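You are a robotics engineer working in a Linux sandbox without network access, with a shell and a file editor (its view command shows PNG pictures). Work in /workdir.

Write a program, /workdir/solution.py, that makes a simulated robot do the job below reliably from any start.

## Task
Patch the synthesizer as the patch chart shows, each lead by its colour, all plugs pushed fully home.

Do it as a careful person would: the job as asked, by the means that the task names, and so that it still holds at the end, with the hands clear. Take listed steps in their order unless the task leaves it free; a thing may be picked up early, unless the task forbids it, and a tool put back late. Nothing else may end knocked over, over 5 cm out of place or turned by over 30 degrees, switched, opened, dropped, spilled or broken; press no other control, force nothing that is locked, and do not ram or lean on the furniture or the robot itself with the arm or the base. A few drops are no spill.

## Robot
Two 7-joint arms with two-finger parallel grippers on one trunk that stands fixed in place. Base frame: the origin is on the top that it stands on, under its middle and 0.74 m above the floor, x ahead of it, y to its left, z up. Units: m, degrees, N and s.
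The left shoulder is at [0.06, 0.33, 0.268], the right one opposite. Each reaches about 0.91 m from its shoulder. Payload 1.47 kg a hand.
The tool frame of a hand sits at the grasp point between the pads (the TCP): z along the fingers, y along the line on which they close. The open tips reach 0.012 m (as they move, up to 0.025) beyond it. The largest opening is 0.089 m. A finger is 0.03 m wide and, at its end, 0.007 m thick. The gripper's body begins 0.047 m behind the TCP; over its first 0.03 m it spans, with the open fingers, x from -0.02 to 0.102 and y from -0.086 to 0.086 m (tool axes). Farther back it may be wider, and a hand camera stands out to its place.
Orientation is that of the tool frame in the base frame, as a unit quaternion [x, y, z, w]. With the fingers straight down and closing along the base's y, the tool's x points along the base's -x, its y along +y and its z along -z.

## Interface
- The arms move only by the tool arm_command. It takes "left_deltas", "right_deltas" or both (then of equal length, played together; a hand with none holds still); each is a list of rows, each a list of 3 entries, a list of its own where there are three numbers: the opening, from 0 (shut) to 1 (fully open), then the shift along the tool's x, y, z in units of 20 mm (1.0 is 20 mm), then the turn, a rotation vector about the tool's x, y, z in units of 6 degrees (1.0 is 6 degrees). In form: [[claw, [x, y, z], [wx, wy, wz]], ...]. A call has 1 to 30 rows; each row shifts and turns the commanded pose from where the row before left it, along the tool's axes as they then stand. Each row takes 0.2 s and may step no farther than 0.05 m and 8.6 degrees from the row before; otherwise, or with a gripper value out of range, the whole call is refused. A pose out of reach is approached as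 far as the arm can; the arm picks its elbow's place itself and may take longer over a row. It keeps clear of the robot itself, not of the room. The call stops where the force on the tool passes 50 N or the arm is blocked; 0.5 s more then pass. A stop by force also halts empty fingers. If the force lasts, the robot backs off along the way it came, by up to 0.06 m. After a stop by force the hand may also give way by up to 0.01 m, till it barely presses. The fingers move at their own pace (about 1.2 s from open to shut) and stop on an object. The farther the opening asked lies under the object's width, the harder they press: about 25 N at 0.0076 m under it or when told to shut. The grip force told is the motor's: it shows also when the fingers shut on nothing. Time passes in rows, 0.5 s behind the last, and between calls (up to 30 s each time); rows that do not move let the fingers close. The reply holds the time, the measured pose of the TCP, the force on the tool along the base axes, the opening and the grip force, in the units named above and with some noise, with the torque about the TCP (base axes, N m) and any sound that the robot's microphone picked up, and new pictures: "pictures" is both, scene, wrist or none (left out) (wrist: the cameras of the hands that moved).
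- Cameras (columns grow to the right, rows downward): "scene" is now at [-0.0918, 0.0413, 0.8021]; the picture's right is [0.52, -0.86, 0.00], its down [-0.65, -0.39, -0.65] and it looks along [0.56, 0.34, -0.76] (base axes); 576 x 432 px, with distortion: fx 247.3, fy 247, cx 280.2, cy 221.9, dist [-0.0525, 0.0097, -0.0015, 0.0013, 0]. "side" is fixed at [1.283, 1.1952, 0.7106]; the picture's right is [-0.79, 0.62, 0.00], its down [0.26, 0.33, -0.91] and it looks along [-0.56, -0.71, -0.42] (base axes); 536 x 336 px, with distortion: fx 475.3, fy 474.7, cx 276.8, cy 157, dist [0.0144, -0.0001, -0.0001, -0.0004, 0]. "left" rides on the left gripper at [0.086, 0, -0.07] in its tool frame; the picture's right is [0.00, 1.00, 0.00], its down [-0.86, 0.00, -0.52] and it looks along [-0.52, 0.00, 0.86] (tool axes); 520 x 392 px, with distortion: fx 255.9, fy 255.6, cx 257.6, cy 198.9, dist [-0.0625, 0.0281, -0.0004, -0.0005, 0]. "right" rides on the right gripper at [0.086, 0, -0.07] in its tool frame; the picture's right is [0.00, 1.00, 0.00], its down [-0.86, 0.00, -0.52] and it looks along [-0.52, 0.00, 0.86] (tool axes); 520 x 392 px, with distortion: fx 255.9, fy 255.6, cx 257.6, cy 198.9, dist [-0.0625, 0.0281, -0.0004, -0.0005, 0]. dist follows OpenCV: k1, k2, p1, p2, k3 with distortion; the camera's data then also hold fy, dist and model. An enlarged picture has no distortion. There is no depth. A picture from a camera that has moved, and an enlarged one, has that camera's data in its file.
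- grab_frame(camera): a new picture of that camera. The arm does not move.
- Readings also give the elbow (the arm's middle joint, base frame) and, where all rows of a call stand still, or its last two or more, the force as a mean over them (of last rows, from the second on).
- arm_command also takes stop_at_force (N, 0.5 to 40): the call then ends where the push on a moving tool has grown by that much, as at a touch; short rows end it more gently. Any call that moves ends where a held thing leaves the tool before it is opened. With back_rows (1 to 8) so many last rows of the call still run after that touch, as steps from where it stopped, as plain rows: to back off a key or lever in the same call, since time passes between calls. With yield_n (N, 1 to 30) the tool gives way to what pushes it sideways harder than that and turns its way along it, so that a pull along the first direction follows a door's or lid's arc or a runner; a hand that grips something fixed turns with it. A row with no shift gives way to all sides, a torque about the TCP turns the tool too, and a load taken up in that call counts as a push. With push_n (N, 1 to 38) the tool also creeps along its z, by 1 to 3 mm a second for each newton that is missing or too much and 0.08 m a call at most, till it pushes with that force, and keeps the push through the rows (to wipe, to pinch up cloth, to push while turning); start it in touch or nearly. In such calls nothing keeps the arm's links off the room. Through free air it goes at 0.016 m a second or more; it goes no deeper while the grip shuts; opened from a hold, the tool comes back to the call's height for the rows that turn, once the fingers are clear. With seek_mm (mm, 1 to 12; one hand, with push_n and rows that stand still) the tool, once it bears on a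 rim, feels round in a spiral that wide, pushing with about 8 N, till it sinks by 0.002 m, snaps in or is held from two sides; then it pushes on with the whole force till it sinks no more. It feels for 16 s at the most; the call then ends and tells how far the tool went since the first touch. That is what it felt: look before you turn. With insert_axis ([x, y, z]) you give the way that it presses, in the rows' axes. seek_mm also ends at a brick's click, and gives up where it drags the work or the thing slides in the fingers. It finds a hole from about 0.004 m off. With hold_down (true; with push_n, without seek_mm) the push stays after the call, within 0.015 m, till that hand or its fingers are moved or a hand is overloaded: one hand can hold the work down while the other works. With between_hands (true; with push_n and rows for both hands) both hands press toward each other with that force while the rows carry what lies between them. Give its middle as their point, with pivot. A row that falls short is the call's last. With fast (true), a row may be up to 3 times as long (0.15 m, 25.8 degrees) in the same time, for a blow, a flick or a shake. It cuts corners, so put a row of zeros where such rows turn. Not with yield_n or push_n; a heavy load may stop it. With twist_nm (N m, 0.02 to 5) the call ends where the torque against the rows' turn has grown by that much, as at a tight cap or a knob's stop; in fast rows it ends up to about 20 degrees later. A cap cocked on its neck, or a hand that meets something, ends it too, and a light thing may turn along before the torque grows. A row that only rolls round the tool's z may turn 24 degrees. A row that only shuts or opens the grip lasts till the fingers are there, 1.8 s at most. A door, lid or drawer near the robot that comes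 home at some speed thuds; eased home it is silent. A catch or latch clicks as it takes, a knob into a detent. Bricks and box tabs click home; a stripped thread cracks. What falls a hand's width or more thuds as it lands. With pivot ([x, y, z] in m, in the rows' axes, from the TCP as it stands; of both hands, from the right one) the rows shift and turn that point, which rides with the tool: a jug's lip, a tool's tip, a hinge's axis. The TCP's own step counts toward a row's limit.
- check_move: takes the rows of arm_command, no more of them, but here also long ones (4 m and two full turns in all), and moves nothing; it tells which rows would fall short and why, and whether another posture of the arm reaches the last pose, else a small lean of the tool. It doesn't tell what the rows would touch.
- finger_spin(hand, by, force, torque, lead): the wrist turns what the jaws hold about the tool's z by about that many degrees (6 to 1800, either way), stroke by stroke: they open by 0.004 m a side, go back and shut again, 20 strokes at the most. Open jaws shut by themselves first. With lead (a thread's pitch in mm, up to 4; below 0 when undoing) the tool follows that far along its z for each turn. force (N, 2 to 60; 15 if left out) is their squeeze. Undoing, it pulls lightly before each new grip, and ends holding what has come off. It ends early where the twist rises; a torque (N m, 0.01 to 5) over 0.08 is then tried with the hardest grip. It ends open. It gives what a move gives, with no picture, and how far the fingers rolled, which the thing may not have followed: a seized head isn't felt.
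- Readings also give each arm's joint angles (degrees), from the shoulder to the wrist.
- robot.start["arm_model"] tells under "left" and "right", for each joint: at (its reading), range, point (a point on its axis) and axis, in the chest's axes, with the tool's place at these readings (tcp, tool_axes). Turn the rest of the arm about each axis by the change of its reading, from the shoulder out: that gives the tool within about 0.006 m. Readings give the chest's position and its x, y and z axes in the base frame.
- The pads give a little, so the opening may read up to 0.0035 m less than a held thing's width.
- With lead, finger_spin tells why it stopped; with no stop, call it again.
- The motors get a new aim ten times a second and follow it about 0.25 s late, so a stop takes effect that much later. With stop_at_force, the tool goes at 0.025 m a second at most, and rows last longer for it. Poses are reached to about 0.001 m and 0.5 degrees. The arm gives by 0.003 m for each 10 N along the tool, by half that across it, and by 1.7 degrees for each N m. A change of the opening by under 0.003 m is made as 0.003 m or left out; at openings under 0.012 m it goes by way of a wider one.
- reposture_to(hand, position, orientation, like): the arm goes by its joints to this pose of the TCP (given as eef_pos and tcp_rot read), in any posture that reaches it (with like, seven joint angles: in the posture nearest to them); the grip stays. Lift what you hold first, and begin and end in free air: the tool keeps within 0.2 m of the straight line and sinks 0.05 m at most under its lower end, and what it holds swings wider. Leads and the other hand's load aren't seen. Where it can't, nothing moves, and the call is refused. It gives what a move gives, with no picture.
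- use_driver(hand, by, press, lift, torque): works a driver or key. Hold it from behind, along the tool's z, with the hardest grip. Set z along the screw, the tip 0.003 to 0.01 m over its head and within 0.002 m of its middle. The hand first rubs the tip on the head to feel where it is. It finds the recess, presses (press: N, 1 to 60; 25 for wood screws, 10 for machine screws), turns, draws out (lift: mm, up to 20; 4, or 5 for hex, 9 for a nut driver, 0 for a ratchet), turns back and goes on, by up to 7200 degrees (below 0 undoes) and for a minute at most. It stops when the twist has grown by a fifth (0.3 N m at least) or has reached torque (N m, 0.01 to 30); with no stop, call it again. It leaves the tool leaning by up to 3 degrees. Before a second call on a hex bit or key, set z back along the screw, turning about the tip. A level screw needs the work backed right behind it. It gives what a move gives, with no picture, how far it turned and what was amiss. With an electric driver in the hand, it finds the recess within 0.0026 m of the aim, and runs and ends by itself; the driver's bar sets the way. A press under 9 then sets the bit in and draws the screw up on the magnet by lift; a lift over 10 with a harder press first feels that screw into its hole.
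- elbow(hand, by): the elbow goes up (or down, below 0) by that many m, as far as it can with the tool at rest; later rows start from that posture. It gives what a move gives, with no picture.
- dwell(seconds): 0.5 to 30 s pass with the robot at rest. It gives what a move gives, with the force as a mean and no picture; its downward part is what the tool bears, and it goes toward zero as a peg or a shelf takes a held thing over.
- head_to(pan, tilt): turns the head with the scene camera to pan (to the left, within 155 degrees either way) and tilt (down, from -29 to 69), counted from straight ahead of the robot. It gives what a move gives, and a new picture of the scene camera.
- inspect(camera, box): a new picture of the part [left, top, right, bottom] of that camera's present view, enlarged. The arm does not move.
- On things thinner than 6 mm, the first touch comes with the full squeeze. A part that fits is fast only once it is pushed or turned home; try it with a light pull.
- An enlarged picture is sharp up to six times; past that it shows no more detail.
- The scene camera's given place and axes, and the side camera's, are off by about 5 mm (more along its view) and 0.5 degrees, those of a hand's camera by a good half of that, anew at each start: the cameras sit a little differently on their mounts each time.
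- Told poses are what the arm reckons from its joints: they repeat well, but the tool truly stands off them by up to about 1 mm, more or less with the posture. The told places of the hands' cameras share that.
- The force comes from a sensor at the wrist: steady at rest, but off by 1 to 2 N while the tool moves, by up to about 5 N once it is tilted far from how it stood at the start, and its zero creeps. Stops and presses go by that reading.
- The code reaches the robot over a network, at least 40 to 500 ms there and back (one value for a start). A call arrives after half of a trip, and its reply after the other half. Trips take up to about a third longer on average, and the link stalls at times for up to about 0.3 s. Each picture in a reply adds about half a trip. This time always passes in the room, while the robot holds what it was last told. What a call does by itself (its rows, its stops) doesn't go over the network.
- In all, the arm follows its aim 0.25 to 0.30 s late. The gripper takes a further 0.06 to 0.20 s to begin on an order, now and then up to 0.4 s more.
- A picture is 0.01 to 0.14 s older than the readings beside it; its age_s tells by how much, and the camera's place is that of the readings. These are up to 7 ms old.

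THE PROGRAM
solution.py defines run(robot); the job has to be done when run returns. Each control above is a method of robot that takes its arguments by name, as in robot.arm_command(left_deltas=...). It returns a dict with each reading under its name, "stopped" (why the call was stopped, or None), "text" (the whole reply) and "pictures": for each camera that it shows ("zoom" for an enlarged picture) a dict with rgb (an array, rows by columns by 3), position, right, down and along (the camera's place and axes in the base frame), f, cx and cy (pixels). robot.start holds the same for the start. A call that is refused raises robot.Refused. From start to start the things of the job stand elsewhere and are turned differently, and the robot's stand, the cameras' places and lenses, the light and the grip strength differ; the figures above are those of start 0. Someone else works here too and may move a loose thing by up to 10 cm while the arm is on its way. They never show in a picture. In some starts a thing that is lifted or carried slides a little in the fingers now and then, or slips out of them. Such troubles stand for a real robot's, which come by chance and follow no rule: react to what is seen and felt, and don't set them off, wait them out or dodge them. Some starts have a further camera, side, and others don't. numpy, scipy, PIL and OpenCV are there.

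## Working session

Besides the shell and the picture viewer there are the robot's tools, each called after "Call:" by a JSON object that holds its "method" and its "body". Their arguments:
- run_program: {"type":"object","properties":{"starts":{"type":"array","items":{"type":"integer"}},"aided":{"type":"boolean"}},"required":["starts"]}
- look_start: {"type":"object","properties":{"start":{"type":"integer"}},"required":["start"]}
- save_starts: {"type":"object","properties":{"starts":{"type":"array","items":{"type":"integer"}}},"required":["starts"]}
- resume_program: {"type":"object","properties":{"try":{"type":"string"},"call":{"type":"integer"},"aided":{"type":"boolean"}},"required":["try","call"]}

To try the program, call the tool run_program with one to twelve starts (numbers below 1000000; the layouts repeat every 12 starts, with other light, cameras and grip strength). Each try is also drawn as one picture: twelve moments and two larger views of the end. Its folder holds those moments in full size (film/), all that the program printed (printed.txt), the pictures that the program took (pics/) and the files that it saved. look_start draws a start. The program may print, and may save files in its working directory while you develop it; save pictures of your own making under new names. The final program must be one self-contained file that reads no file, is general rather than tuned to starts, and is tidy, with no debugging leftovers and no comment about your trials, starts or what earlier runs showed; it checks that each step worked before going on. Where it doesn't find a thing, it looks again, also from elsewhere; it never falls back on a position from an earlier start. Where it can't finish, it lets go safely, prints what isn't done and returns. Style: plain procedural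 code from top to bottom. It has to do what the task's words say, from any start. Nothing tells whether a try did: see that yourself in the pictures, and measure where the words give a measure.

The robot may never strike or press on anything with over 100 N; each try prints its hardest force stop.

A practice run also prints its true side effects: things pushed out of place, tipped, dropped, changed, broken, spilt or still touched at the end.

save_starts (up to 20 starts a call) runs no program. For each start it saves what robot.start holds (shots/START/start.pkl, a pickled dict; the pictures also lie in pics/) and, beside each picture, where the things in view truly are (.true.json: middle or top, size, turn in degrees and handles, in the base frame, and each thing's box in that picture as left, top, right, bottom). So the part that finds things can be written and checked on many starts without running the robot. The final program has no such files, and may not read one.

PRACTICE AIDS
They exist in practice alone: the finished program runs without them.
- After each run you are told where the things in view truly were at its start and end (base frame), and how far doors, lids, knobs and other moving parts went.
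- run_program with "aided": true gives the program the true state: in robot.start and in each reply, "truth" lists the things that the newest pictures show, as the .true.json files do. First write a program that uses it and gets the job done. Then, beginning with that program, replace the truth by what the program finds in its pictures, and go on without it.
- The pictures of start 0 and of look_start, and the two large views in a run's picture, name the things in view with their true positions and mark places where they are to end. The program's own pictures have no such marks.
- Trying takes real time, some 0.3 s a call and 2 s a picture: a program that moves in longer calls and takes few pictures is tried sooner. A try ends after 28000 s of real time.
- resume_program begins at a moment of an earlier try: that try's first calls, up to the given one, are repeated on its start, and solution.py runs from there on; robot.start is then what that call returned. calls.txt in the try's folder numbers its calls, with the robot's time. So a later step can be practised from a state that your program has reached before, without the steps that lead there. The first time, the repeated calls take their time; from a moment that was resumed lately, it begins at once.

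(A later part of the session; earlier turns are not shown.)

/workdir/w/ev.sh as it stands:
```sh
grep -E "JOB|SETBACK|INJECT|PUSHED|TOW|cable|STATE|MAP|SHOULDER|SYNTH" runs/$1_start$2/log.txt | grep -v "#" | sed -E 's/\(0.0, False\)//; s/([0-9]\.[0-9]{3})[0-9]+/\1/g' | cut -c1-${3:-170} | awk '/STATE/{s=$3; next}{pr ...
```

Call:
{"method": "run_program", "body": {"starts": [3600,4813,6026,7239,8452,9665,10878,12091,13304,14517,15730,16943], "aided": true}}

```text
start 3600: the program ran to its end; ended at 1369 s after 1139 calls; force stops 0; side effects: none; picture: runs/027_start3600/film.png
truly, at the start (base frame, m): red patch lead middle [0.441, 0.655, 0.003]; red patch plug middle [0.497, 0.558, 0.007], turned -8.0 degrees; red patch plug middle [0.464, 0.545, 0.007], turned -150.0 degrees; yellow patch lead middle [0.617, -0.027, 0.015]; yellow patch plug middle [0.638, -0.137, 0.019], turned -7.0 degrees; yellow patch plug middle [0.602, -0.138, 0.019], turned -167.0 degrees; blue patch lead middle [0.612, 0.293, 0.015]; blue patch plug middle [0.632, 0.183, 0.019], turned -14.0 degrees; blue patch plug middle [0.596, 0.182, 0.019], turned -145.0 degrees; green patch lead middle [0.536, 0.292, 0.015]; green patch plug middle [0.557, 0.181, 0.019], turned -13.0 degrees; green patch plug middle [0.521, 0.18, 0.019], turned -160.0 degrees; orange patch lead middle [0.2, 0.58, 0.003]; orange patch plug middle [0.239, 0.475, 0.007], turned 2.0 degrees; purple patch lead middle [0.542, -0.028, 0.015]; purple patch plug middle [0.563, -0.139, 0.019], turned -7.0 degrees
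truly, at the end (base frame, m): red patch lead middle [0.563, -0.077, 0.031]; red patch plug middle [0.458, -0.125, 0.048], turned 92.0 degrees; red patch plug middle [0.457, -0.057, 0.048], turned -86.0 degrees; yellow patch lead middle [0.541, 0.029, 0.036]; yellow patch plug middle [0.457, -0.091, 0.048], turned 93.0 degrees; yellow patch plug middle [0.453, 0.146, 0.048], turned -90.0 degrees; blue patch lead middle [0.564, -0.005, 0.029]; blue patch plug middle [0.456, -0.023, 0.048], turned -91.0 degrees; blue patch plug middle [0.455, 0.011, 0.048], turned -93.0 degrees; green patch lead middle [0.562, 0.075, 0.029]; green patch plug middle [0.455, 0.045, 0.048], turned -91.0 degrees; green patch plug middle [0.453, 0.112, 0.048], turned -90.0 degrees; orange patch lead middle [0.557, 0.146, 0.03]; orange patch plug middle [0.454, 0.079, 0.048], turned -90.0 degrees; orange patch plug middle [0.452, 0.214, 0.048], turned -90.0 degrees; purple patch lead middle [0.551, 0.208, 0.028]
All leads are patched and every plug is home.

start 4813: the program ran to its end; ended at 1736 s after 1126 calls; force stops 0; side effects: none; picture: runs/027_start4813/film.png
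truly, at the start (base frame, m): red patch lead middle [0.369, 0.52, 0.003]; red patch plug middle [0.444, 0.437, 0.007], turned 4.0 degrees; red patch plug middle [0.414, 0.417, 0.007], turned -138.0 degrees; yellow patch lead middle [0.613, -0.108, 0.015]; yellow patch plug middle [0.64, -0.217, 0.019], turned -4.0 degrees; yellow patch plug middle [0.604, -0.22, 0.019], turned -164.0 degrees; blue patch lead middle [0.588, 0.212, 0.015]; blue patch plug middle [0.615, 0.102, 0.019], turned -11.0 degrees; blue patch plug middle [0.579, 0.099, 0.019], turned -142.0 degrees; green patch lead middle [0.513, 0.206, 0.015]; green patch plug middle [0.54, 0.096, 0.019], turned -9.0 degrees; green patch plug middle [0.504, 0.093, 0.019], turned -157.0 degrees; orange patch lead middle [0.188, 0.472, 0.003]; orange patch plug middle [0.236, 0.371, 0.007], turned 8.0 degrees; orange patch plug middle [0.202, 0.361, 0.007], turned -152.0 degrees; purple patch lead middle [0.538, -0.114, 0.015]
truly, at the end (base frame, m): red patch lead middle [0.562, -0.166, 0.03]; red patch plug middle [0.459, -0.216, 0.048], turned 96.0 degrees; red patch plug middle [0.454, -0.148, 0.048], turned -75.0 degrees; yellow patch lead middle [0.533, -0.056, 0.036]; yellow patch plug middle [0.456, -0.182, 0.048], turned 97.0 degrees; yellow patch plug middle [0.438, 0.055, 0.048], turned 96.0 degrees; blue patch lead middle [0.558, -0.085, 0.028]; blue patch plug middle [0.451, -0.114, 0.048], turned 106.0 degrees; blue patch plug middle [0.449, -0.08, 0.048], turned 101.0 degrees; green patch lead middle [0.551, -0.009, 0.03]; green patch plug middle [0.446, -0.046, 0.048], turned 105.0 degrees; green patch plug middle [0.441, 0.022, 0.048], turned -88.0 degrees; orange patch lead middle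 [0.543, 0.063, 0.036]; orange patch plug middle [0.443, -0.012, 0.048], turned -86.0 degrees; orange patch plug middle [0.433, 0.123, 0.048], turned -85.0 degrees; purple patch lead middle [0.525, 0.114, 0.032]
All leads are patched and every plug is home.

start 6026: the program ran to its end; ended at 1612 s after 1143 calls; force stops 0; side effects: none; picture: runs/027_start6026/film.png
truly, at the start (base frame, m): red patch lead middle [0.396, 0.498, 0.003]; red patch plug middle [0.449, 0.399, 0.007], turned -10.0 degrees; red patch plug middle [0.415, 0.387, 0.007], turned -153.0 degrees; yellow patch lead middle [0.61, -0.153, 0.015]; yellow patch plug middle [0.625, -0.264, 0.019], turned -10.0 degrees; yellow patch plug middle [0.589, -0.263, 0.019], turned -170.0 degrees; blue patch lead middle [0.62, 0.168, 0.015]; blue patch plug middle [0.635, 0.056, 0.019], turned -17.0 degrees; blue patch plug middle [0.599, 0.057, 0.019], turned -148.0 degrees; green patch lead middle [0.545, 0.17, 0.015]; green patch plug middle [0.56, 0.058, 0.019], turned -16.0 degrees; green patch plug middle [0.524, 0.059, 0.019], turned -163.0 degrees; orange patch lead middle [0.23, 0.513, 0.003]; orange patch plug middle [0.23, 0.401, 0.007], turned -18.0 degrees; orange patch plug middle [0.195, 0.407, 0.007], turned -177.0 degrees; purple patch lead middle [0.535, -0.15, 0.015]
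truly, at the end (base frame, m): red patch lead middle [0.554, -0.204, 0.03]; red patch plug middle [0.446, -0.243, 0.048], turned 91.0 degrees; red patch plug middle [0.448, -0.176, 0.048], turned -89.0 degrees; yellow patch lead middle [0.537, -0.091, 0.036]; yellow patch plug middle [0.447, -0.209, 0.048], turned 92.0 degrees; yellow patch plug middle [0.454, 0.028, 0.048], turned -114.0 degrees; blue patch lead middle [0.557, -0.126, 0.028]; blue patch plug middle [0.449, -0.142, 0.048], turned -94.0 degrees; blue patch plug middle [0.45, -0.108, 0.048], turned 94.0 degrees; green patch lead middle [0.55, -0.053, 0.034]; green patch plug middle [0.451, -0.074, 0.048], turned 88.0 degrees; green patch plug middle [0.453, -0.006, 0.048], turned -96.0 degrees; orange patch lead middle [0.56, 0.025, 0.04]; orange patch plug middle [0.452, -0.04, 0.048], turned -91.0 degrees; orange patch plug middle [0.456, 0.096, 0.048], turned -92.0 degrees; purple patch lead middle [0.548, 0.077, 0.034]
All leads are patched and every plug is home.

start 7239: the program ran to its end; ended at 1279 s after 1106 calls; force stops 0; side effects: none; picture: runs/027_start7239/film.png
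truly, at the start (base frame, m): red patch lead middle [0.433, 0.657, 0.003]; red patch plug middle [0.475, 0.553, 0.007], turned -16.0 degrees; red patch plug middle [0.44, 0.545, 0.007], turned -158.0 degrees; yellow patch lead middle [0.612, -0.03, 0.015]; yellow patch plug middle [0.624, -0.142, 0.019], turned -11.0 degrees; yellow patch plug middle [0.588, -0.14, 0.019], turned -172.0 degrees; blue patch lead middle [0.63, 0.29, 0.015]; blue patch plug middle [0.642, 0.178, 0.019], turned -18.0 degrees; blue patch plug middle [0.606, 0.18, 0.019], turned -150.0 degrees; green patch lead middle [0.555, 0.294, 0.015]; green patch plug middle [0.567, 0.182, 0.019], turned -17.0 degrees; green patch plug middle [0.531, 0.184, 0.019], turned -164.0 degrees; orange patch lead middle [0.222, 0.636, 0.003]; orange patch plug middle [0.276, 0.538, 0.007], turned 11.0 degrees; orange patch plug middle [0.242, 0.526, 0.007], turned -148.0 degrees; purple patch lead middle [0.537, -0.026, 0.015]
truly, at the end (base frame, m): red patch lead middle [0.555, -0.074, 0.033]; red patch plug middle [0.446, -0.116, 0.048], turned 88.0 degrees; red patch plug middle [0.45, -0.048, 0.048], turned 84.0 degrees; yellow patch lead middle [0.541, 0.035, 0.037]; yellow patch plug middle [0.447, -0.082, 0.048], turned 89.0 degrees; yellow patch plug middle [0.461, 0.155, 0.048], turned 93.0 degrees; blue patch lead middle [0.561, -0.001, 0.029]; blue patch plug middle [0.451, -0.014, 0.048], turned 91.0 degrees; blue patch plug middle [0.453, 0.02, 0.048], turned 89.0 degrees; green patch lead middle [0.554, 0.074, 0.036]; green patch plug middle [0.455, 0.054, 0.048], turned -93.0 degrees; green patch plug middle [0.459, 0.121, 0.048], turned 91.0 degrees; orange patch lead middle [0.567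, 0.147, 0.041]; orange patch plug middle [0.457, 0.088, 0.048], turned 85.0 degrees; orange patch plug middle [0.465, 0.223, 0.048], turned -94.0 degrees; purple patch lead middle [0.566, 0.212, 0.033]
All leads are patched and every plug is home.

start 8452: the program ran to its end; ended at 1365 s after 1116 calls; force stops 0; side effects: none; picture: runs/027_start8452/film.png
truly, at the start (base frame, m): red patch lead middle [0.525, 0.478, 0.003]; red patch plug middle [0.49, 0.372, 0.007], turned -56.0 degrees; red patch plug middle [0.458, 0.388, 0.007], turned 161.0 degrees; yellow patch lead middle [0.614, -0.194, 0.015]; yellow patch plug middle [0.637, -0.304, 0.019], turned -6.0 degrees; yellow patch plug middle [0.601, -0.306, 0.019], turned -166.0 degrees; blue patch lead middle [0.601, 0.126, 0.015]; blue patch plug middle [0.624, 0.016, 0.019], turned -13.0 degrees; blue patch plug middle [0.588, 0.014, 0.019], turned -144.0 degrees; green patch lead middle [0.526, 0.123, 0.015]; green patch plug middle [0.549, 0.012, 0.019], turned -12.0 degrees; green patch plug middle [0.513, 0.011, 0.019], turned -159.0 degrees; orange patch lead middle [0.371, 0.464, 0.003]; orange patch plug middle [0.341, 0.356, 0.007], turned -34.0 degrees; orange patch plug middle [0.308, 0.371, 0.007], turned 167.0 degrees; purple patch lead middle [0.539, -0.197, 0.015]
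truly, at the end (base frame, m): red patch lead middle [0.562, -0.25, 0.03]; red patch plug middle [0.457, -0.296, 0.048], turned 95.0 degrees; red patch plug middle [0.454, -0.228, 0.048], turned -86.0 degrees; yellow patch lead middle [0.536, -0.14, 0.035]; yellow patch plug middle [0.455, -0.262, 0.048], turned 99.0 degrees; yellow patch plug middle [0.446, -0.025, 0.048], turned -93.0 degrees; blue patch lead middle [0.56, -0.167, 0.028]; blue patch plug middle [0.453, -0.194, 0.048], turned -92.0 degrees; blue patch plug middle [0.451, -0.16, 0.048], turned -96.0 degrees; green patch lead middle [0.556, -0.096, 0.029]; green patch plug middle [0.45, -0.126, 0.048], turned -104.0 degrees; green patch plug middle [0.447, -0.058, 0.048], turned -89.0 degrees; orange patch lead middle [0.551, -0.02, 0.033]; orange patch plug middle [0.449, -0.092, 0.048], turned -87.0 degrees; orange patch plug middle [0.443, 0.044, 0.048], turned -89.0 degrees; purple patch lead middle [0.551, 0.042, 0.029]
All leads are patched and every plug is home.

start 9665: the program ran to its end; ended at 1986 s after 1274 calls; force stops 0; side effects: none; picture: runs/027_start9665/film.png
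truly, at the start (base frame, m): red patch lead middle [0.466, 0.69, 0.003]; red patch plug middle [0.475, 0.578, 0.007], turned -24.0 degrees; red patch plug middle [0.439, 0.581, 0.007], turned -177.0 degrees; yellow patch lead middle [0.595, -0.026, 0.015]; yellow patch plug middle [0.611, -0.137, 0.019], turned -9.0 degrees; yellow patch plug middle [0.575, -0.136, 0.019], turned -170.0 degrees; blue patch lead middle [0.602, 0.295, 0.015]; blue patch plug middle [0.618, 0.183, 0.019], turned -17.0 degrees; blue patch plug middle [0.582, 0.184, 0.019], turned -148.0 degrees; green patch lead middle [0.527, 0.296, 0.015]; green patch plug middle [0.543, 0.185, 0.019], turned -15.0 degrees; green patch plug middle [0.507, 0.186, 0.019], turned -162.0 degrees; orange patch lead middle [0.218, 0.63, 0.003]; orange patch plug middle [0.271, 0.531, 0.007], turned 10.0 degrees; purple patch lead middle [0.52, -0.024, 0.015]; purple patch plug middle [0.536, -0.135, 0.019], turned -9.0 degrees
truly, at the end (base frame, m): red patch lead middle [0.539, -0.07, 0.033]; red patch plug middle [0.431, -0.117, 0.048], turned 90.0 degrees; red patch plug middle [0.433, -0.049, 0.048], turned 85.0 degrees; yellow patch lead middle [0.497, 0.04, 0.043]; yellow patch plug middle [0.432, -0.083, 0.048], turned -89.0 degrees; yellow patch plug middle [0.437, 0.155, 0.048], turned 89.0 degrees; blue patch lead middle [0.528, 0.016, 0.032]; blue patch plug middle [0.434, -0.015, 0.048], turned 91.0 degrees; blue patch plug middle [0.434, 0.019, 0.048], turned -92.0 degrees; green patch lead middle [0.542, 0.078, 0.026]; green patch plug middle [0.436, 0.053, 0.048], turned 93.0 degrees; green patch plug middle [0.436, 0.121, 0.048], turned -93.0 degrees; orange patch lead middle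 [0.542, 0.151, 0.033]; orange patch plug middle [0.436, 0.087, 0.048], turned 76.0 degrees; orange patch plug middle [0.439, 0.223, 0.048], turned -91.0 degrees; purple patch lead middle [0.527, 0.218, 0.031]
All leads are patched and every plug is home.

start 10878: the program ran to its end; ended at 1608 s after 1098 calls; force stops 0; side effects: none; picture: runs/027_start10878/film.png
truly, at the start (base frame, m): red patch lead middle [0.468, 0.65, 0.003]; red patch plug middle [0.501, 0.542, 0.007], turned -21.0 degrees; red patch plug middle [0.465, 0.537, 0.007], turned -164.0 degrees; yellow patch lead middle [0.602, -0.012, 0.015]; yellow patch plug middle [0.621, -0.123, 0.019], turned -8.0 degrees; yellow patch plug middle [0.585, -0.123, 0.019], turned -168.0 degrees; blue patch lead middle [0.599, 0.308, 0.015]; blue patch plug middle [0.618, 0.197, 0.019], turned -15.0 degrees; blue patch plug middle [0.582, 0.197, 0.019], turned -146.0 degrees; green patch lead middle [0.524, 0.307, 0.015]; green patch plug middle [0.543, 0.196, 0.019], turned -13.0 degrees; green patch plug middle [0.508, 0.196, 0.019], turned -161.0 degrees; orange patch lead middle [0.268, 0.627, 0.003]; orange patch plug middle [0.293, 0.517, 0.007], turned -5.0 degrees; orange patch plug middle [0.258, 0.515, 0.007], turned -164.0 degrees; purple patch lead middle [0.527, -0.013, 0.015]
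truly, at the end (base frame, m): red patch lead middle [0.548, -0.069, 0.03]; red patch plug middle [0.441, -0.109, 0.048], turned 90.0 degrees; red patch plug middle [0.441, -0.041, 0.048], turned -88.0 degrees; yellow patch lead middle [0.525, 0.045, 0.033]; yellow patch plug middle [0.441, -0.075, 0.048], turned 97.0 degrees; yellow patch plug middle [0.439, 0.163, 0.048], turned 149.0 degrees; blue patch lead middle [0.548, 0.015, 0.027]; blue patch plug middle [0.441, -0.007, 0.048], turned 119.0 degrees; blue patch plug middle [0.44, 0.027, 0.048], turned 95.0 degrees; green patch lead middle [0.548, 0.089, 0.033]; green patch plug middle [0.44, 0.061, 0.048], turned -107.0 degrees; green patch plug middle [0.44, 0.129, 0.048], turned -90.0 degrees; orange patch lead middle [0.545, 0.161, 0.037]; orange patch plug middle [0.44, 0.095, 0.048], turned -99.0 degrees; orange patch plug middle [0.438, 0.231, 0.048], turned -90.0 degrees; purple patch lead middle [0.532, 0.224, 0.032]
All leads are patched and every plug is home.

start 12091: the program ran to its end; ended at 1289 s after 1136 calls; force stops 0; side effects: none; picture: runs/027_start12091/film.png
truly, at the start (base frame, m): red patch lead middle [0.416, 0.591, 0.005]; red patch plug middle [0.433, 0.479, 0.007], turned -180.0 degrees; red patch plug middle [0.399, 0.481, 0.007], turned 177.0 degrees; yellow patch lead middle [0.609, -0.14, 0.015]; yellow patch plug middle [0.627, -0.251, 0.019], turned -8.0 degrees; yellow patch plug middle [0.591, -0.251, 0.019], turned -169.0 degrees; blue patch lead middle [0.611, 0.18, 0.015]; blue patch plug middle [0.628, 0.069, 0.019], turned -16.0 degrees; blue patch plug middle [0.592, 0.069, 0.019], turned -147.0 degrees; green patch lead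 middle [0.536, 0.18, 0.015]; green patch plug middle [0.553, 0.069, 0.019], turned -14.0 degrees; green patch plug middle [0.517, 0.069, 0.019], turned -161.0 degrees; orange patch lead middle [0.37, 0.51, 0.003]; orange patch plug middle [0.349, 0.401, 0.007], turned -32.0 degrees; orange patch plug middle [0.314, 0.412, 0.007], turned -61.0 degrees; purple patch lead middle [0.534, -0.14, 0.015]
truly, at the end (base frame, m): red patch lead middle [0.553, -0.186, 0.032]; red patch plug middle [0.447, -0.235, 0.048], turned 91.0 degrees; red patch plug middle [0.448, -0.167, 0.048], turned 87.0 degrees; yellow patch lead middle [0.535, -0.082, 0.04]; yellow patch plug middle [0.447, -0.201, 0.048], turned 92.0 degrees; yellow patch plug middle [0.448, 0.037, 0.048], turned -91.0 degrees; blue patch lead middle [0.556, -0.114, 0.028]; blue patch plug middle [0.448, -0.133, 0.048], turned 97.0 degrees; blue patch plug middle [0.448, -0.099, 0.048], turned 96.0 degrees; green patch lead middle [0.555, -0.045, 0.033]; green patch plug middle [0.448, -0.065, 0.048], turned 92.0 degrees; green patch plug middle [0.448, 0.003, 0.048], turned -90.0 degrees; orange patch lead middle [0.555, 0.037, 0.045]; orange patch plug middle [0.448, -0.031, 0.048], turned 84.0 degrees; orange patch plug middle [0.449, 0.105, 0.048], turned -90.0 degrees; purple patch lead middle [0.54, 0.089, 0.034]
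All leads are patched and every plug is home.

start 13304: the program ran to its end; ended at 1818 s after 1131 calls; force stops 0; side effects: none; picture: runs/027_start13304/film.png
truly, at the start (base frame, m): red patch lead middle [0.465, 0.664, 0.003]; red patch plug middle [0.445, 0.554, 0.007], turned -49.0 degrees; red patch plug middle [0.411, 0.566, 0.007], turned 169.0 degrees; yellow patch lead middle [0.593, 0.001, 0.015]; yellow patch plug middle [0.612, -0.11, 0.019], turned -8.0 degrees; yellow patch plug middle [0.576, -0.11, 0.019], turned -168.0 degrees; blue patch lead middle [0.593, 0.321, 0.015]; blue patch plug middle [0.612, 0.21, 0.019], turned -15.0 degrees; blue patch plug middle [0.576, 0.21, 0.019], turned -146.0 degrees; green patch lead middle [0.518, 0.321, 0.015]; green patch plug middle [0.536, 0.21, 0.019], turned -14.0 degrees; green patch plug middle [0.501, 0.21, 0.019], turned -161.0 degrees; orange patch lead middle [0.283, 0.603, 0.003]; orange patch plug middle [0.278, 0.491, 0.007], turned -21.0 degrees; orange patch plug middle [0.243, 0.498, 0.007], turned -180.0 degrees; purple patch lead middle [0.518, 0.001, 0.015]
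truly, at the end (base frame, m): red patch lead middle [0.538, -0.046, 0.032]; red patch plug middle [0.432, -0.095, 0.048], turned 91.0 degrees; red patch plug middle [0.432, -0.027, 0.048], turned 89.0 degrees; yellow patch lead middle [0.518, 0.06, 0.037]; yellow patch plug middle [0.432, -0.06, 0.048], turned 94.0 degrees; yellow patch plug middle [0.431, 0.177, 0.048], turned 90.0 degrees; blue patch lead middle [0.54, 0.026, 0.029]; blue patch plug middle [0.432, 0.007, 0.048], turned 94.0 degrees; blue patch plug middle [0.432, 0.042, 0.048], turned 96.0 degrees; green patch lead middle [0.53, 0.102, 0.035]; green patch plug middle [0.432, 0.076, 0.048], turned 90.0 degrees; green patch plug middle [0.432, 0.143, 0.048], turned 92.0 degrees; orange patch lead middle [0.536, 0.178, 0.033]; orange patch plug middle [0.432, 0.11, 0.048], turned 90.0 degrees; orange patch plug middle [0.431, 0.245, 0.048], turned -90.0 degrees; purple patch lead middle [0.518, 0.244, 0.032]
All leads are patched and every plug is home.

start 14517: the program ran to its end; ended at 1306 s after 1131 calls; force stops 0; side effects: none; picture: runs/027_start14517/film.png
truly, at the start (base frame, m): red patch lead middle [0.483, 0.685, 0.003]; red patch plug middle [0.49, 0.574, 0.007], turned -34.0 degrees; red patch plug middle [0.454, 0.577, 0.007], turned -177.0 degrees; yellow patch lead middle [0.617, -0.014, 0.015]; yellow patch plug middle [0.631, -0.126, 0.019], turned -10.0 degrees; yellow patch plug middle [0.595, -0.124, 0.019], turned -171.0 degrees; blue patch lead middle [0.63, 0.306, 0.015]; blue patch plug middle [0.644, 0.194, 0.019], turned -18.0 degrees; blue patch plug middle [0.608, 0.195, 0.019], turned -149.0 degrees; green patch lead middle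 [0.555, 0.309, 0.015]; green patch plug middle [0.569, 0.197, 0.019], turned -16.0 degrees; green patch plug middle [0.533, 0.198, 0.019], turned -163.0 degrees; orange patch lead middle [0.25, 0.605, 0.003]; orange patch plug middle [0.261, 0.493, 0.007], turned -12.0 degrees; orange patch plug middle [0.225, 0.495, 0.007], turned -171.0 degrees; purple patch lead middle [0.542, -0.011, 0.015]
truly, at the end (base frame, m): red patch lead middle [0.561, -0.061, 0.032]; red patch plug middle [0.452, -0.103, 0.048], turned 88.0 degrees; red patch plug middle [0.455, -0.035, 0.048], turned -91.0 degrees; yellow patch lead middle [0.545, 0.047, 0.036]; yellow patch plug middle [0.454, -0.069, 0.048], turned 91.0 degrees; yellow patch plug middle [0.463, 0.169, 0.048], turned 88.0 degrees; blue patch lead middle [0.565, 0.01, 0.028]; blue patch plug middle [0.456, -0.001, 0.048], turned -95.0 degrees; blue patch plug middle [0.458, 0.033, 0.048], turned 90.0 degrees; green patch lead middle [0.568, 0.094, 0.029]; green patch plug middle [0.459, 0.067, 0.048], turned 117.0 degrees; green patch plug middle [0.462, 0.135, 0.048], turned -93.0 degrees; orange patch lead middle [0.568, 0.163, 0.031]; orange patch plug middle [0.46, 0.101, 0.048], turned -93.0 degrees; orange patch plug middle [0.466, 0.237, 0.048], turned -95.0 degrees; purple patch lead middle [0.573, 0.23, 0.029]
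All leads are patched and every plug is home.

start 15730: the program ran to its end; ended at 1311 s after 1122 calls; force stops 0; side effects: none; picture: runs/027_start15730/film.png
truly, at the start (base frame, m): red patch lead middle [0.423, 0.474, 0.003]; red patch plug middle [0.462, 0.369, 0.007], turned -18.0 degrees; red patch plug middle [0.427, 0.362, 0.007], turned -160.0 degrees; yellow patch lead middle [0.621, -0.2, 0.015]; yellow patch plug middle [0.637, -0.311, 0.019], turned -10.0 degrees; yellow patch plug middle [0.601, -0.31, 0.019], turned -170.0 degrees; blue patch lead middle [0.63, 0.121, 0.015]; blue patch plug middle [0.645, 0.009, 0.019], turned -17.0 degrees; blue patch plug middle [0.609, 0.01, 0.019], turned -148.0 degrees; green patch lead middle [0.555, 0.122, 0.015]; green patch plug middle [0.57, 0.011, 0.019], turned -15.0 degrees; green patch plug middle [0.534, 0.012, 0.019], turned -163.0 degrees; orange patch lead middle [0.308, 0.387, 0.003]; orange patch plug middle [0.3, 0.275, 0.007], turned -22.0 degrees; orange patch plug middle [0.265, 0.284, 0.007], turned 179.0 degrees; purple patch lead middle [0.546, -0.198, 0.015]
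truly, at the end (base frame, m): red patch lead middle [0.565, -0.254, 0.029]; red patch plug middle [0.457, -0.291, 0.048], turned 92.0 degrees; red patch plug middle [0.459, -0.223, 0.048], turned -91.0 degrees; yellow patch lead middle [0.547, -0.14, 0.035]; yellow patch plug middle [0.458, -0.257, 0.048], turned 91.0 degrees; yellow patch plug middle [0.465, -0.019, 0.048], turned -95.0 degrees; blue patch lead middle [0.568, -0.169, 0.028]; blue patch plug middle [0.46, -0.189, 0.048], turned -124.0 degrees; blue patch plug middle [0.461, -0.155, 0.048], turned -93.0 degrees; green patch lead middle [0.571, -0.092, 0.029]; green patch plug middle [0.462, -0.121, 0.048], turned 115.0 degrees; green patch plug middle [0.464, -0.053, 0.048], turned -93.0 degrees; orange patch lead middle [0.57, -0.023, 0.033]; orange patch plug middle [0.463, -0.087, 0.048], turned 95.0 degrees; orange patch plug middle [0.467, 0.049, 0.048], turned -93.0 degrees; purple patch lead middle [0.572, 0.031, 0.032]
All leads are patched and every plug is home.

start 16943: the program ran to its end; ended at 1733 s after 1314 calls; force stops 1, the hardest at 88 N; side effects: none; picture: runs/027_start16943/film.png
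truly, at the start (base frame, m): red patch lead middle [0.451, 0.545, 0.003]; red patch plug middle [0.467, 0.434, 0.007], turned -29.0 degrees; red patch plug middle [0.431, 0.435, 0.007], turned -172.0 degrees; yellow patch lead middle [0.612, -0.136, 0.015]; yellow patch plug middle [0.63, -0.247, 0.019], turned -8.0 degrees; yellow patch plug middle [0.594, -0.247, 0.019], turned -169.0 degrees; blue patch lead middle [0.613, 0.184, 0.015]; blue patch plug middle [0.631, 0.073, 0.019], turned -15.0 degrees; blue patch plug middle [0.595, 0.073, 0.019], turned -146.0 degrees; green patch lead middle [0.538, 0.184, 0.015]; green patch plug middle [0.556, 0.073, 0.019], turned -14.0 degrees; green patch plug middle [0.52, 0.073, 0.019], turned -161.0 degrees; orange patch lead middle [0.204, 0.523, 0.003]; orange patch plug middle [0.272, 0.433, 0.007], turned 19.0 degrees; orange patch plug middle [0.241, 0.416, 0.007], turned -140.0 degrees; purple patch lead middle [0.537, -0.136, 0.015]
truly, at the end (base frame, m): red patch lead middle [0.507, -0.218, 0.036]; red patch plug middle [0.411, -0.163, 0.048], turned 79.0 degrees; red patch plug middle [0.401, -0.23, 0.048], turned -99.0 degrees; yellow patch lead middle [0.507, -0.094, 0.043]; yellow patch plug middle [0.443, 0.038, 0.048], turned -99.0 degrees; yellow patch plug middle [0.407, -0.197, 0.048], turned 80.0 degrees; blue patch lead middle [0.527, -0.126, 0.03]; blue patch plug middle [0.416, -0.13, 0.048], turned 91.0 degrees; blue patch plug middle [0.422, -0.096, 0.048], turned 83.0 degrees; green patch lead middle [0.537, -0.057, 0.037]; green patch plug middle [0.427, -0.062, 0.048], turned -99.0 degrees; green patch plug middle [0.437, 0.005, 0.048], turned -99.0 degrees; orange patch lead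 middle [0.548, 0.022, 0.039]; orange patch plug middle [0.432, -0.029, 0.048], turned -96.0 degrees; orange patch plug middle [0.453, 0.105, 0.048], turned -100.0 degrees; purple patch lead middle [0.545, 0.084, 0.032]
All leads are patched and every plug is home.
```

```bash
cd /workdir; bash w/ev.sh 027 16943; grep -n -iE "force|blocked" runs/027_start16943/log.txt | grep -v "push on" | head -40 | cut -c1-300
```

```text
[28]   44.2 JOB green left 5  [0.559, 0.084, 0.013] [0.405, 0.038, 0.44]
 156.5 PUSHED True -0.907 18.295
[122]  176.5 JOB green left 7  [0.584, 0.129, 0.013] None
 268.3 PUSHED True -0.791 13.701
[208]  290.4 JOB blue left 3  [0.635, 0.084, 0.013] [0.345, 0.068, 0.44]
 391.5 PUSHED True -0.341 10.710
[298]  412.9 JOB blue left 4  [0.597, 0.086, 0.013] None
 496.9 PUSHED True -0.582 9.596
[376]  515.2 JOB purple right 9  [0.560, -0.238, 0.013] [0.485, 0.038, 0.44]
 632.5 PUSHED True -2.900 16.708
[478]  652.0 JOB purple left 11  [0.546, 0.206, 0.013] None
 737.0 PUSHED True -1.193 16.203
[562]  754.7 JOB yellow right 8  [0.599, -0.238, 0.013] [-0.025, 0.068, 0.44]
 841.7 SETBACK the plug has caught or slipped while it went in
 880.6 SETBACK the bracing hand has met something
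 908.1 SETBACK the yellow plug is not in the fingers
 918.9 SETBACK the plug in jack 9 is not seen
[675]  923.9 SYNTH MOVED (array([ 0.404, -0.230 ,  0.        ]), -8.0) (array([ 0.449, -0.234,  0.   ]), 0.0)
 923.9 JOB yellow right 8  [0.585, -0.178, 0.013] [-0.025, 0.068, 0.44]
1031.2 PUSHED True -1.650 13.915
[765] 1049.9 JOB yellow right 1  [0.531, -0.228, 0.013] None
1128.6 PUSHED True 2.321 18.635
[848] 1147.3 JOB orange left 6  [0.271, 0.443, 0.013] [0.505, 0.068, 0.44]
1259.2 PUSHED True -0.795 15.585
[942] 1276.6 JOB orange left 10  [0.597, 0.168, 0.013] None
1363.2 PUSHED True -0.767 16.065
[1028] 1380.0 JOB red left 2  [0.433, 0.447, 0.013] [-0.085, 0.068, 0.44]
1459.8 SETBACK the right arm finds no way: it found no way there; nothing moved
1475.7 SETBACK the plug in jack 3 is not seen
[1096] 1479.6 JOB red right 2  [0.517, -0.280, 0.013] [-0.085, 0.068, 0.44]
1577.8 PUSHED True -1.467 14.498
[1177] 1595.6 JOB red right 0  [0.529, -0.234, 0.013] None
1675.0 PUSHED True 0.557 11.453
151: 128.3    #80 arm R [0.3243, -0.0819, 0.0938] [96, -30, -69, 165, 15, 9, -79] F [-0.5, -0.2, 0.7] 0.0 stopped in row 7 (right hand): the force on the tool changed by as much as was asked; the commanded pose now lies on the row's line, as far along as the tool got ["stopped in row 7 (right hand):
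302: 198.8    #143 arm L [0.5796, 0.1232, 0.0419] [43, 33, -24, 106, 19, 43, -81] F [-0.2, -0.1, 2.6] 0.0204 stopped in row 7 (left hand): the force on the tool changed by as much as was asked; the commanded pose now lies on the row's line, as far along as the tool got ["stopped in row 7 (left hand)
347: 241.2    #169 arm R [0.3243, -0.0139, 0.0941] [23, -4, 21, 151, 78, 25, -115] F [-0.4, -0.8, 0.0] 0.0 stopped in row 6 (right hand): the force on the tool changed by as much as was asked; the commanded pose now lies on the row's line, as far along as the tool got ["stopped in row 6 (right hand)
555: 370.1    #265 arm R [0.324, -0.1503, 0.0936] [70, -32, -57, 169, 20, 20, -93] F [-0.6, -0.9, 0.5] 0.0 stopped in row 6 (right hand): the force on the tool changed by as much as was asked; the commanded pose now lies on the row's line, as far along as the tool got ["stopped in row 6 (right hand)
726: 478.5    #347 arm R [0.3238, -0.1159, 0.094] [75, -24, -50, 165, 41, 19, -103] F [-1.1, -0.8, 0.4] 0.0 stopped in row 6 (right hand): the force on the tool changed by as much as was asked; the commanded pose now lies on the row's line, as far along as the tool got ["stopped in row 6 (right hand
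903: 598.5    #432 arm L [0.3242, 0.0948, 0.0938] [88, -27, -60, 165, 32, 13, -92] F [-0.2, -0.7, 0.8] 0.0 stopped in row 7 (left hand): the force on the tool changed by as much as was asked; the commanded pose now lies on the row's line, as far along as the tool got ["stopped in row 7 (left hand): 
1108: 710.7    #525 arm R [0.3235, 0.061, 0.0937] [51, 5, 3, 141, 80, 19, -110] F [-0.6, -0.5, 0.1] 0.0 stopped in row 6 (right hand): the force on the tool changed by as much as was asked; the commanded pose now lies on the row's line, as far along as the tool got ["stopped in row 6 (right hand): t
1302: 837.3    #618 arm L [0.3236, 0.06, 0.0942] [25, -9, 12, 157, 76, 29, -118] F [-1.4, -0.1, 0.2] 0.0 stopped in row 7 (left hand): the force on the tool changed by as much as was asked; the commanded pose now lies on the row's line, as far along as the tool got ["stopped in row 7 (left hand): th
1314: 841.7    #622 arm L [0.3177, 0.0655, 0.0903] [25, -10, 12, 158, 75, 30, -118] F [-13.9, 14.9, 3.5] 0.0016 stopped in row 1 (left hand): the force on the tool passed its limit at 88 N (the readings are from after the stop); the commanded pose is now the measured one ['stops so far: 1, the harde
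1349: 880.6    #647 arm R [0.314, -0.0112, 0.1168] [24, -9, 22, 153, 75, 27, -109] F [0.2, -0.7, -0.6] 0.0 stopped in row 4 (right hand): the force on the tool changed by as much as was asked; the commanded pose now lies on the row's line, as far along as the tool got ['stops so far: 1, the hardest 
1475:1005.1    #726 arm L [0.3209, 0.0778, 0.0938] [63, -11, -30, 158, 59, 29, -118] F [-1.0, 0.2, 0.4] 0.0 stopped in row 7 (left hand): the force on the tool changed by as much as was asked; the commanded pose now lies on the row's line, as far along as the tool got ['stops so far: 1, the hardest 
1659:1105.3    #812 arm L [0.2943, -0.0977, 0.0945] [50, 7, 8, 138, 74, 21, -108] F [-1.6, -0.2, 0.1] 0.0 stopped in row 7 (left hand): the force on the tool changed by as much as was asked; the commanded pose now lies on the row's line, as far along as the tool got ['stops so far: 1, the hardest at
1849:1234.8    #905 arm R [0.299, -0.06, 0.0942] [106, -65, -93, 162, -90, 31, 8] F [-0.2, -0.4, -0.5] 0.0 stopped in row 7 (right hand): the force on the tool changed by as much as was asked; the commanded pose now lies on the row's line, as far along as the tool got ['stops so far: 1, the hardest 
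2029:1336.8    #990 arm R [0.3154, 0.0457, 0.0943] [151, -21, -111, 152, -40, -8, -6] F [-0.4, -0.4, -0.4] 0.0 stopped in row 6 (right hand): the force on the tool changed by as much as was asked; the commanded pose now lies on the row's line, as far along as the tool got ['stops so far: 1, the hard
2328:1555.3    #1144 arm L [0.2931, -0.0949, 0.0944] [80, 8, -22, 138, 77, 25, -110] F [-1.6, -0.7, -0.1] 0.0 stopped in row 6 (left hand): the force on the tool changed by as much as was asked; the commanded pose now lies on the row's line, as far along as the tool got ['stops so far: 1, the hardes
2489:1654.5    #1224 arm L [0.2827, -0.1608, 0.0942] [75, 15, -12, 128, 76, 22, -103] F [-1.8, -0.4, 0.1] 0.0 stopped in row 8 (left hand): the force on the tool changed by as much as was asked; the commanded pose now lies on the row's line, as far along as the tool got ['stops so far: 1, the hardes
```

```bash
cd /workdir; for s in 3600 4813 6026 7239 8452 9665 10878 12091 13304 14517 15730; do echo "== $s"; bash w/ev.sh 027 $s | grep -E "SETBACK|TOW|MAP|SYNTH|PUSHED False"; done
```

```text
== 3600
== 4813
== 6026
== 7239
== 8452
== 9665
 923.8 SETBACK the left arm finds no way: it found no way there; nothing moved
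 944.2 SETBACK the plug in jack 9 is not seen
1036.6 SETBACK the left arm finds no way: it found no way there; nothing moved
1055.2 SETBACK the plug in jack 9 is not seen
[652] 1089.2 MAP [0.161, 0.102, 0.0] 5 {'red': 0, 'orange': 0, 'yellow': 3080, 'green': 1879, 'blue': 1380, 'purple': 1266}
1106.3 TOW yellow right spot [0.087, 0.131, 0.012] -117.995 0.268 0.083 0.083 to [0.085, 0.148, 0.012] z 0.037 0.003
== 10878
== 12091
== 13304
== 14517
== 15730
```

```bash
cd /workdir; sed -n 1262,1345p runs/027_start16943/log.txt | cut -c1-260 | grep -v twist
```

```text
 811.0    #596 arm R [0.5104, 0.042, 0.0673] [49, 32, -11, 101, 6, 45, 35] F [-0.1, -0.7, -0.6] 0.014  
 811.0    #597 grab_frame right pic 115
 811.0 panel [0.4491, -0.2307, 0.0018, 0.4848] [(6, 0.1, 0.0), (8, -0.1, 0.1), (10, -0.2, 0.1), (12, 0.3, -0.2)]
 811.0    #598 inspect right pic 116
 811.0 held [-5.7191, -0.0275, 19.346] 1.8299 1.0 0.2939 was [-5.4696, 0.0851, 19.3651] 1.6593
 812.6    #599 arm R [0.5063, 0.0416, 0.0673] [50, 31, -11, 101, 6, 45, 36] F [0.1, -1.1, -0.5] 0.014  
 813.6    #600 arm R [0.5042, 0.0418, 0.0686] [50, 31, -11, 102, 6, 45, 35] F [0.3, -0.6, -0.6] 0.014  
 813.6 push -6.8202 0.2042 [0.043, 1.0813] [0.5, -0.1] 0.0 [0.1059, 0.1181, 0.0281]
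 814.6    #601 arm R [0.5015, 0.0422, 0.0676] [50, 31, -11, 103, 6, 44, 35] F [-0.2, -0.8, -0.6] 0.014  
 814.6 push -4.1236 -0.2975 [0.4658, 0.0813] [0.3, -0.1] 0.0 [0.1077, 0.1181, -0.0864]
 815.7    #602 arm R [0.4993, 0.0415, 0.0669] [50, 30, -11, 103, 6, 44, 35] F [0.4, -0.5, -0.3] 0.014  
 815.7 push -1.9178 0.3051 [-0.2155, -0.6187] [0.6, 0.2] 0.0 [0.1059, 0.1181, 0.0281]
 816.6    #603 arm R [0.4995, 0.0416, 0.067] [50, 30, -11, 103, 6, 44, 35] F [0.3, -0.7, -0.3] 0.014  
 816.6 push -2.1187 0.2034 [-0.1172, -0.5187] [0.4, 0.2] 0.0 [0.1059, 0.1181, 0.0281]
 817.6    #604 arm R [0.4981, 0.0417, 0.0685] [50, 31, -11, 103, 6, 45, 36] F [0.1, -0.6, -0.5] 0.014  
 817.6 push -0.4871 0.0042 [-0.0054, 0.9813] [0.5, 0.0] 0.0 [-0.3495, -0.5712, 0.0209]
 818.6    #605 arm R [0.4971, 0.0417, 0.0673] [50, 30, -11, 104, 6, 44, 36] F [0.2, -0.6, -0.2] 0.014  
 818.6 push 0.2804 0.1042 [0.0031, -0.2187] [0.5, 0.3] 0.0 [0.1059, 0.1181, 0.0281]
 819.6    #606 arm R [0.496, 0.042, 0.0672] [50, 30, -11, 104, 6, 44, 36] F [0.2, -0.5, -0.9] 0.014  
 819.6 push 1.417 0.1051 [0.3124, -0.3187] [0.6, -0.4] 0.0 [0.1064, 0.0036, 0.0281]
 820.5    #607 arm R [0.4949, 0.0419, 0.0684] [50, 30, -11, 104, 6, 44, 36] F [0.2, -0.6, -0.4] 0.014  
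 820.5 push 2.4786 0.1042 [0.2217, 0.8813] [0.5, 0.1] 0.0 [0.1059, 0.1181, 0.0281]
 821.5    #608 arm R [0.4946, 0.0419, 0.0676] [50, 30, -11, 104, 6, 44, 36] F [1.5, -0.8, 0.1] 0.014  
 821.5 push 2.7786 1.4025 [0.2242, 0.0813] [0.3, 0.6] 0.0 [0.1059, 0.1181, 0.0281]
 822.5    #609 arm R [0.4934, 0.0414, 0.0685] [51, 29, -11, 105, 6, 44, 36] F [2.3, -0.5, 1.0] 0.014  
 822.5 push 3.9828 2.205 [-0.2656, 0.9813] [0.6, 1.5] 0.0 [0.1059, 0.1181, 0.0281]
 823.4    #610 arm R [0.4922, 0.0415, 0.0689] [51, 30, -11, 104, 5, 44, 36] F [2.8, -1.1, 3.0] 0.014  
 823.4 push 5.2218 2.6999 [-0.1555, 1.3813] [0.0, 3.5] 0.0 [-0.4646, 0.0011, -0.0956]
 824.4    #611 arm R [0.4894, 0.0417, 0.068] [51, 29, -11, 105, 5, 44, 36] F [0.4, -1.2, 1.9] 0.014  
 824.4 push 8.0972 0.2991 [0.0682, 0.4813] [-0.1, 2.4] 0.0 [-0.3472, -0.2275, -0.2083]
 824.4 HOLE 8 right 0.0 0.0 depth 8.0972 0.2991 [0.0682, 0.4813]
 824.4 route left 0.0113 2
 825.8    #612 arm L [0.4197, 0.4599, 0.2997] [46, -34, -51, 122, -26, 81, 4] F [0.7, -0.1, 0.0] 0.0  
 825.8 route left 0.0113 2
 827.8    #613 rep L [0.4374, 0.2525, 0.3111] [43, -32, -29, 133, -9, 63, -44] F [1.1, 0.3, -0.4] 0.0  
 829.7    #614 rep L [0.3826, 0.0885, 0.2883] [43, -31, -9, 143, 4, 45, -92] F [0.7, -0.2, -0.8] 0.0  
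 831.6    #615 rep L [0.3118, 0.0602, 0.1942] [20, -30, 13, 157, 55, 44, -93] F [-0.7, -0.3, 0.3] 0.0  
 832.9    #616 arm L [0.3117, 0.0608, 0.1335] [24, -20, 14, 159, 65, 34, -105] F [-0.7, -0.2, 0.6] 0.0  
 835.2    #617 arm L [0.3123, 0.0598, 0.0948] [26, -11, 13, 159, 77, 29, -118] F [-0.4, 0.0, 0.4] 0.0  
 837.3    #618 arm L [0.3236, 0.06, 0.0942] [25, -9, 12, 157, 76, 29, -118] F [-1.4, -0.1, 0.2] 0.0 stopped in row 7 (left hand): the force on the tool changed by as much as was asked; the commanded pose now lies on the row's line, as far along as the tool got
 837.3 BRACE 0.272 [0.2917, -0.1231, 0.0942] [-1.4, -0.1, 0.2]
 838.3    #619 arm L [0.3236, 0.06, 0.0942] [25, -9, 12, 157, 76, 29, -118] F [-1.0, -0.3, 0.2] 0.0  
 838.3 push 9.8604 0.3042 [-0.1165, 0.3813] [0.5, 0.7] 0.3008 [-0.3495, -0.1129, -0.0937]
 839.3    #620 arm L [0.3236, 0.06, 0.0941] [25, -9, 12, 157, 76, 29, -118] F [-0.9, -0.1, 0.3] 0.0  
 839.3 push 11.3224 1.5059 [-0.2038, 0.7813] [0.7, 0.6] 0.1991 [-0.4646, 0.0011, -0.0956]
 840.2    #621 arm L [0.3236, 0.06, 0.0941] [25, -9, 12, 157, 75, 29, -118] F [-3.3, 0.2, 1.2] 0.0  
 840.2 push 12.2842 3.2126 [-0.2954, 0.9813] [1.5, -0.2] 2.5965 [-0.4669, 0.1157, 0.019]
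 841.7    #622 arm L [0.3177, 0.0655, 0.0903] [25, -10, 12, 158, 75, 30, -118] F [-13.9, 14.9, 3.5] 0.0016 stopped in row 1 (left hand): the force on the tool passed its limit at 88 N (the readings are from after the stop); the commanded pose is now the measur
 841.7 push 16.2703 -5.0438 [-4.1631, -3.5187] [-5.2, -1.7] 13.0718 [-1.1652, -0.3454, 0.81]
 841.7 SETBACK the plug has caught or slipped while it went in
 843.5    #623 arm R [0.4808, 0.0377, 0.0638] [52, 29, -11, 106, 5, 44, 38] F [0.3, -0.8, -0.4] 0.0212  ['stops so far: 1, the hardest at 88 N']
 844.8    #624 arm R [0.4829, 0.0415, 0.0987] [51, 25, -11, 105, 4, 47, 37] F [0.5, -0.9, -0.4] 0.0212  ['stops so far: 1, the hardest at 88 N']
 845.8    #625 arm L [0.3157, 0.06, 0.0934] [26, -10, 13, 158, 76, 29, -118] F [-0.9, 0.0, -0.1] 0.0  ['stops so far: 1, the hardest at 88 N']
 847.2    #626 arm L [0.3146, 0.0601, 0.1898] [22, -28, 12, 157, 54, 43, -94] F [-0.5, -0.2, 0.5] 0.0  ['stops so far: 1, the hardest at 88 N']
 847.2 route left 0.0294 5
 849.0    #627 rep L [0.3505, 0.1624, 0.1923] [30, -30, -9, 153, 15, 50, -89] F [0.1, -0.1, 0.3] 0.0  ['stops so far: 1, the hardest at 88 N']
 850.7    #628 rep L [0.3903, 0.3104, 0.184] [37, -30, -30, 149, -22, 56, -85] F [1.1, -0.4, 0.2] 0.0  ['stops so far: 1, the hardest at 88 N']
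 852.5    #629 rep L [0.4189, 0.3753, 0.2526] [41, -32, -40, 135, -24, 69, -40] F [0.9, -0.3, 0.0] 0.0  ['stops so far: 1, the hardest at 88 N']
 854.4    #630 rep L [0.42, 0.4602, 0.3004] [47, -34, -51, 122, -27, 82, 5] F [0.6, 0.1, 0.3] 0.0  ['stops so far: 1, the hardest at 88 N']
 855.5    #631 arm R [0.4834, 0.0416, 0.1698] [52, 20, -11, 101, 3, 57, 38] F [0.0, -0.7, -1.0] 0.0212  ['stops so far: 1, the hardest at 88 N']
 855.5 route right 0.0696 0
 857.7    #632 rep R [0.4196, -0.4607, 0.2994] [47, -34, -52, 122, -26, 81, 4] F [0.0, -0.5, -0.7] 0.0212  ['stops so far: 1, the hardest at 88 N']
 857.7 route left 0.0169 0
 860.5    #633 rep L [0.51, 0.0424, 0.1551] [49, 17, -18, 108, 6, 55, 28] F [0.7, -0.1, 0.6] 0.0  ['stops so far: 1, the hardest at 88 N']
 862.9    #634 arm L [0.51, 0.0418, 0.1551] [49, 17, -18, 108, 6, 55, 28] F [0.3, 0.3, 0.4] 0.0268  ['stops so far: 1, the hardest at 88 N']
 862.9    #635 grab_frame left pic 117
 862.9 panel [0.4494, -0.2333, -0.0002, -0.024] [(10, -0.0, 0.0)]
 862.9    #636 inspect left pic 118
 862.9 SEAT 8 [-6.4461, 14.718, 0.0017] 0.9259
 864.9    #637 arm L [0.5101, 0.0419, 0.155] [49, 17, -18, 108, 6, 55, 28] F [0.6, 0.1, 0.4] 0.0208  ['stops so far: 1, the hardest at 88 N']
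 867.0    #638 arm L [0.4843, 0.0383, 0.0926] [49, 19, -16, 116, 7, 44, 29] F [1.0, 0.2, 0.4] 0.0208  ['stops so far: 1, the hardest at 88 N']
 868.0    #639 arm L [0.4854, 0.0385, 0.0927] [49, 19, -16, 116, 7, 45, 29] F [0.7, -0.1, 0.4] 0.0208  ['stops so far: 1, the hardest at 88 N']
 870.2    #640 arm L [0.4855, 0.038, 0.0689] [49, 22, -15, 117, 8, 41, 28] F [0.7, -1.2, 1.8] 0.0212  ['stops so far: 1, the hardest at 88 N']
 871.8    #641 arm L [0.4859, 0.0374, 0.071] [49, 21, -15, 117, 8, 41, 27] F [-0.1, -0.9, 4.5] 0.0133  ['stops so far: 1, the hardest at 88 N']
 871.8    #642 inspect left pic 119
 871.8 held [-5.8114, 0.0312, 22.9601] 2.3595 0.9231 0.6362 was [-6.3202, -0.0, 22.9699] 0.2272
 871.8 route right 0.0152 0
 873.8    #643 arm R [0.4195, -0.4602, 0.2997] [46, -34, -51, 122, -26, 81, 4] F [0.1, -0.5, -0.4] 0.0  ['stops so far: 1, the hardest at 88 N']
 873.8 route right 0.0157 0
```

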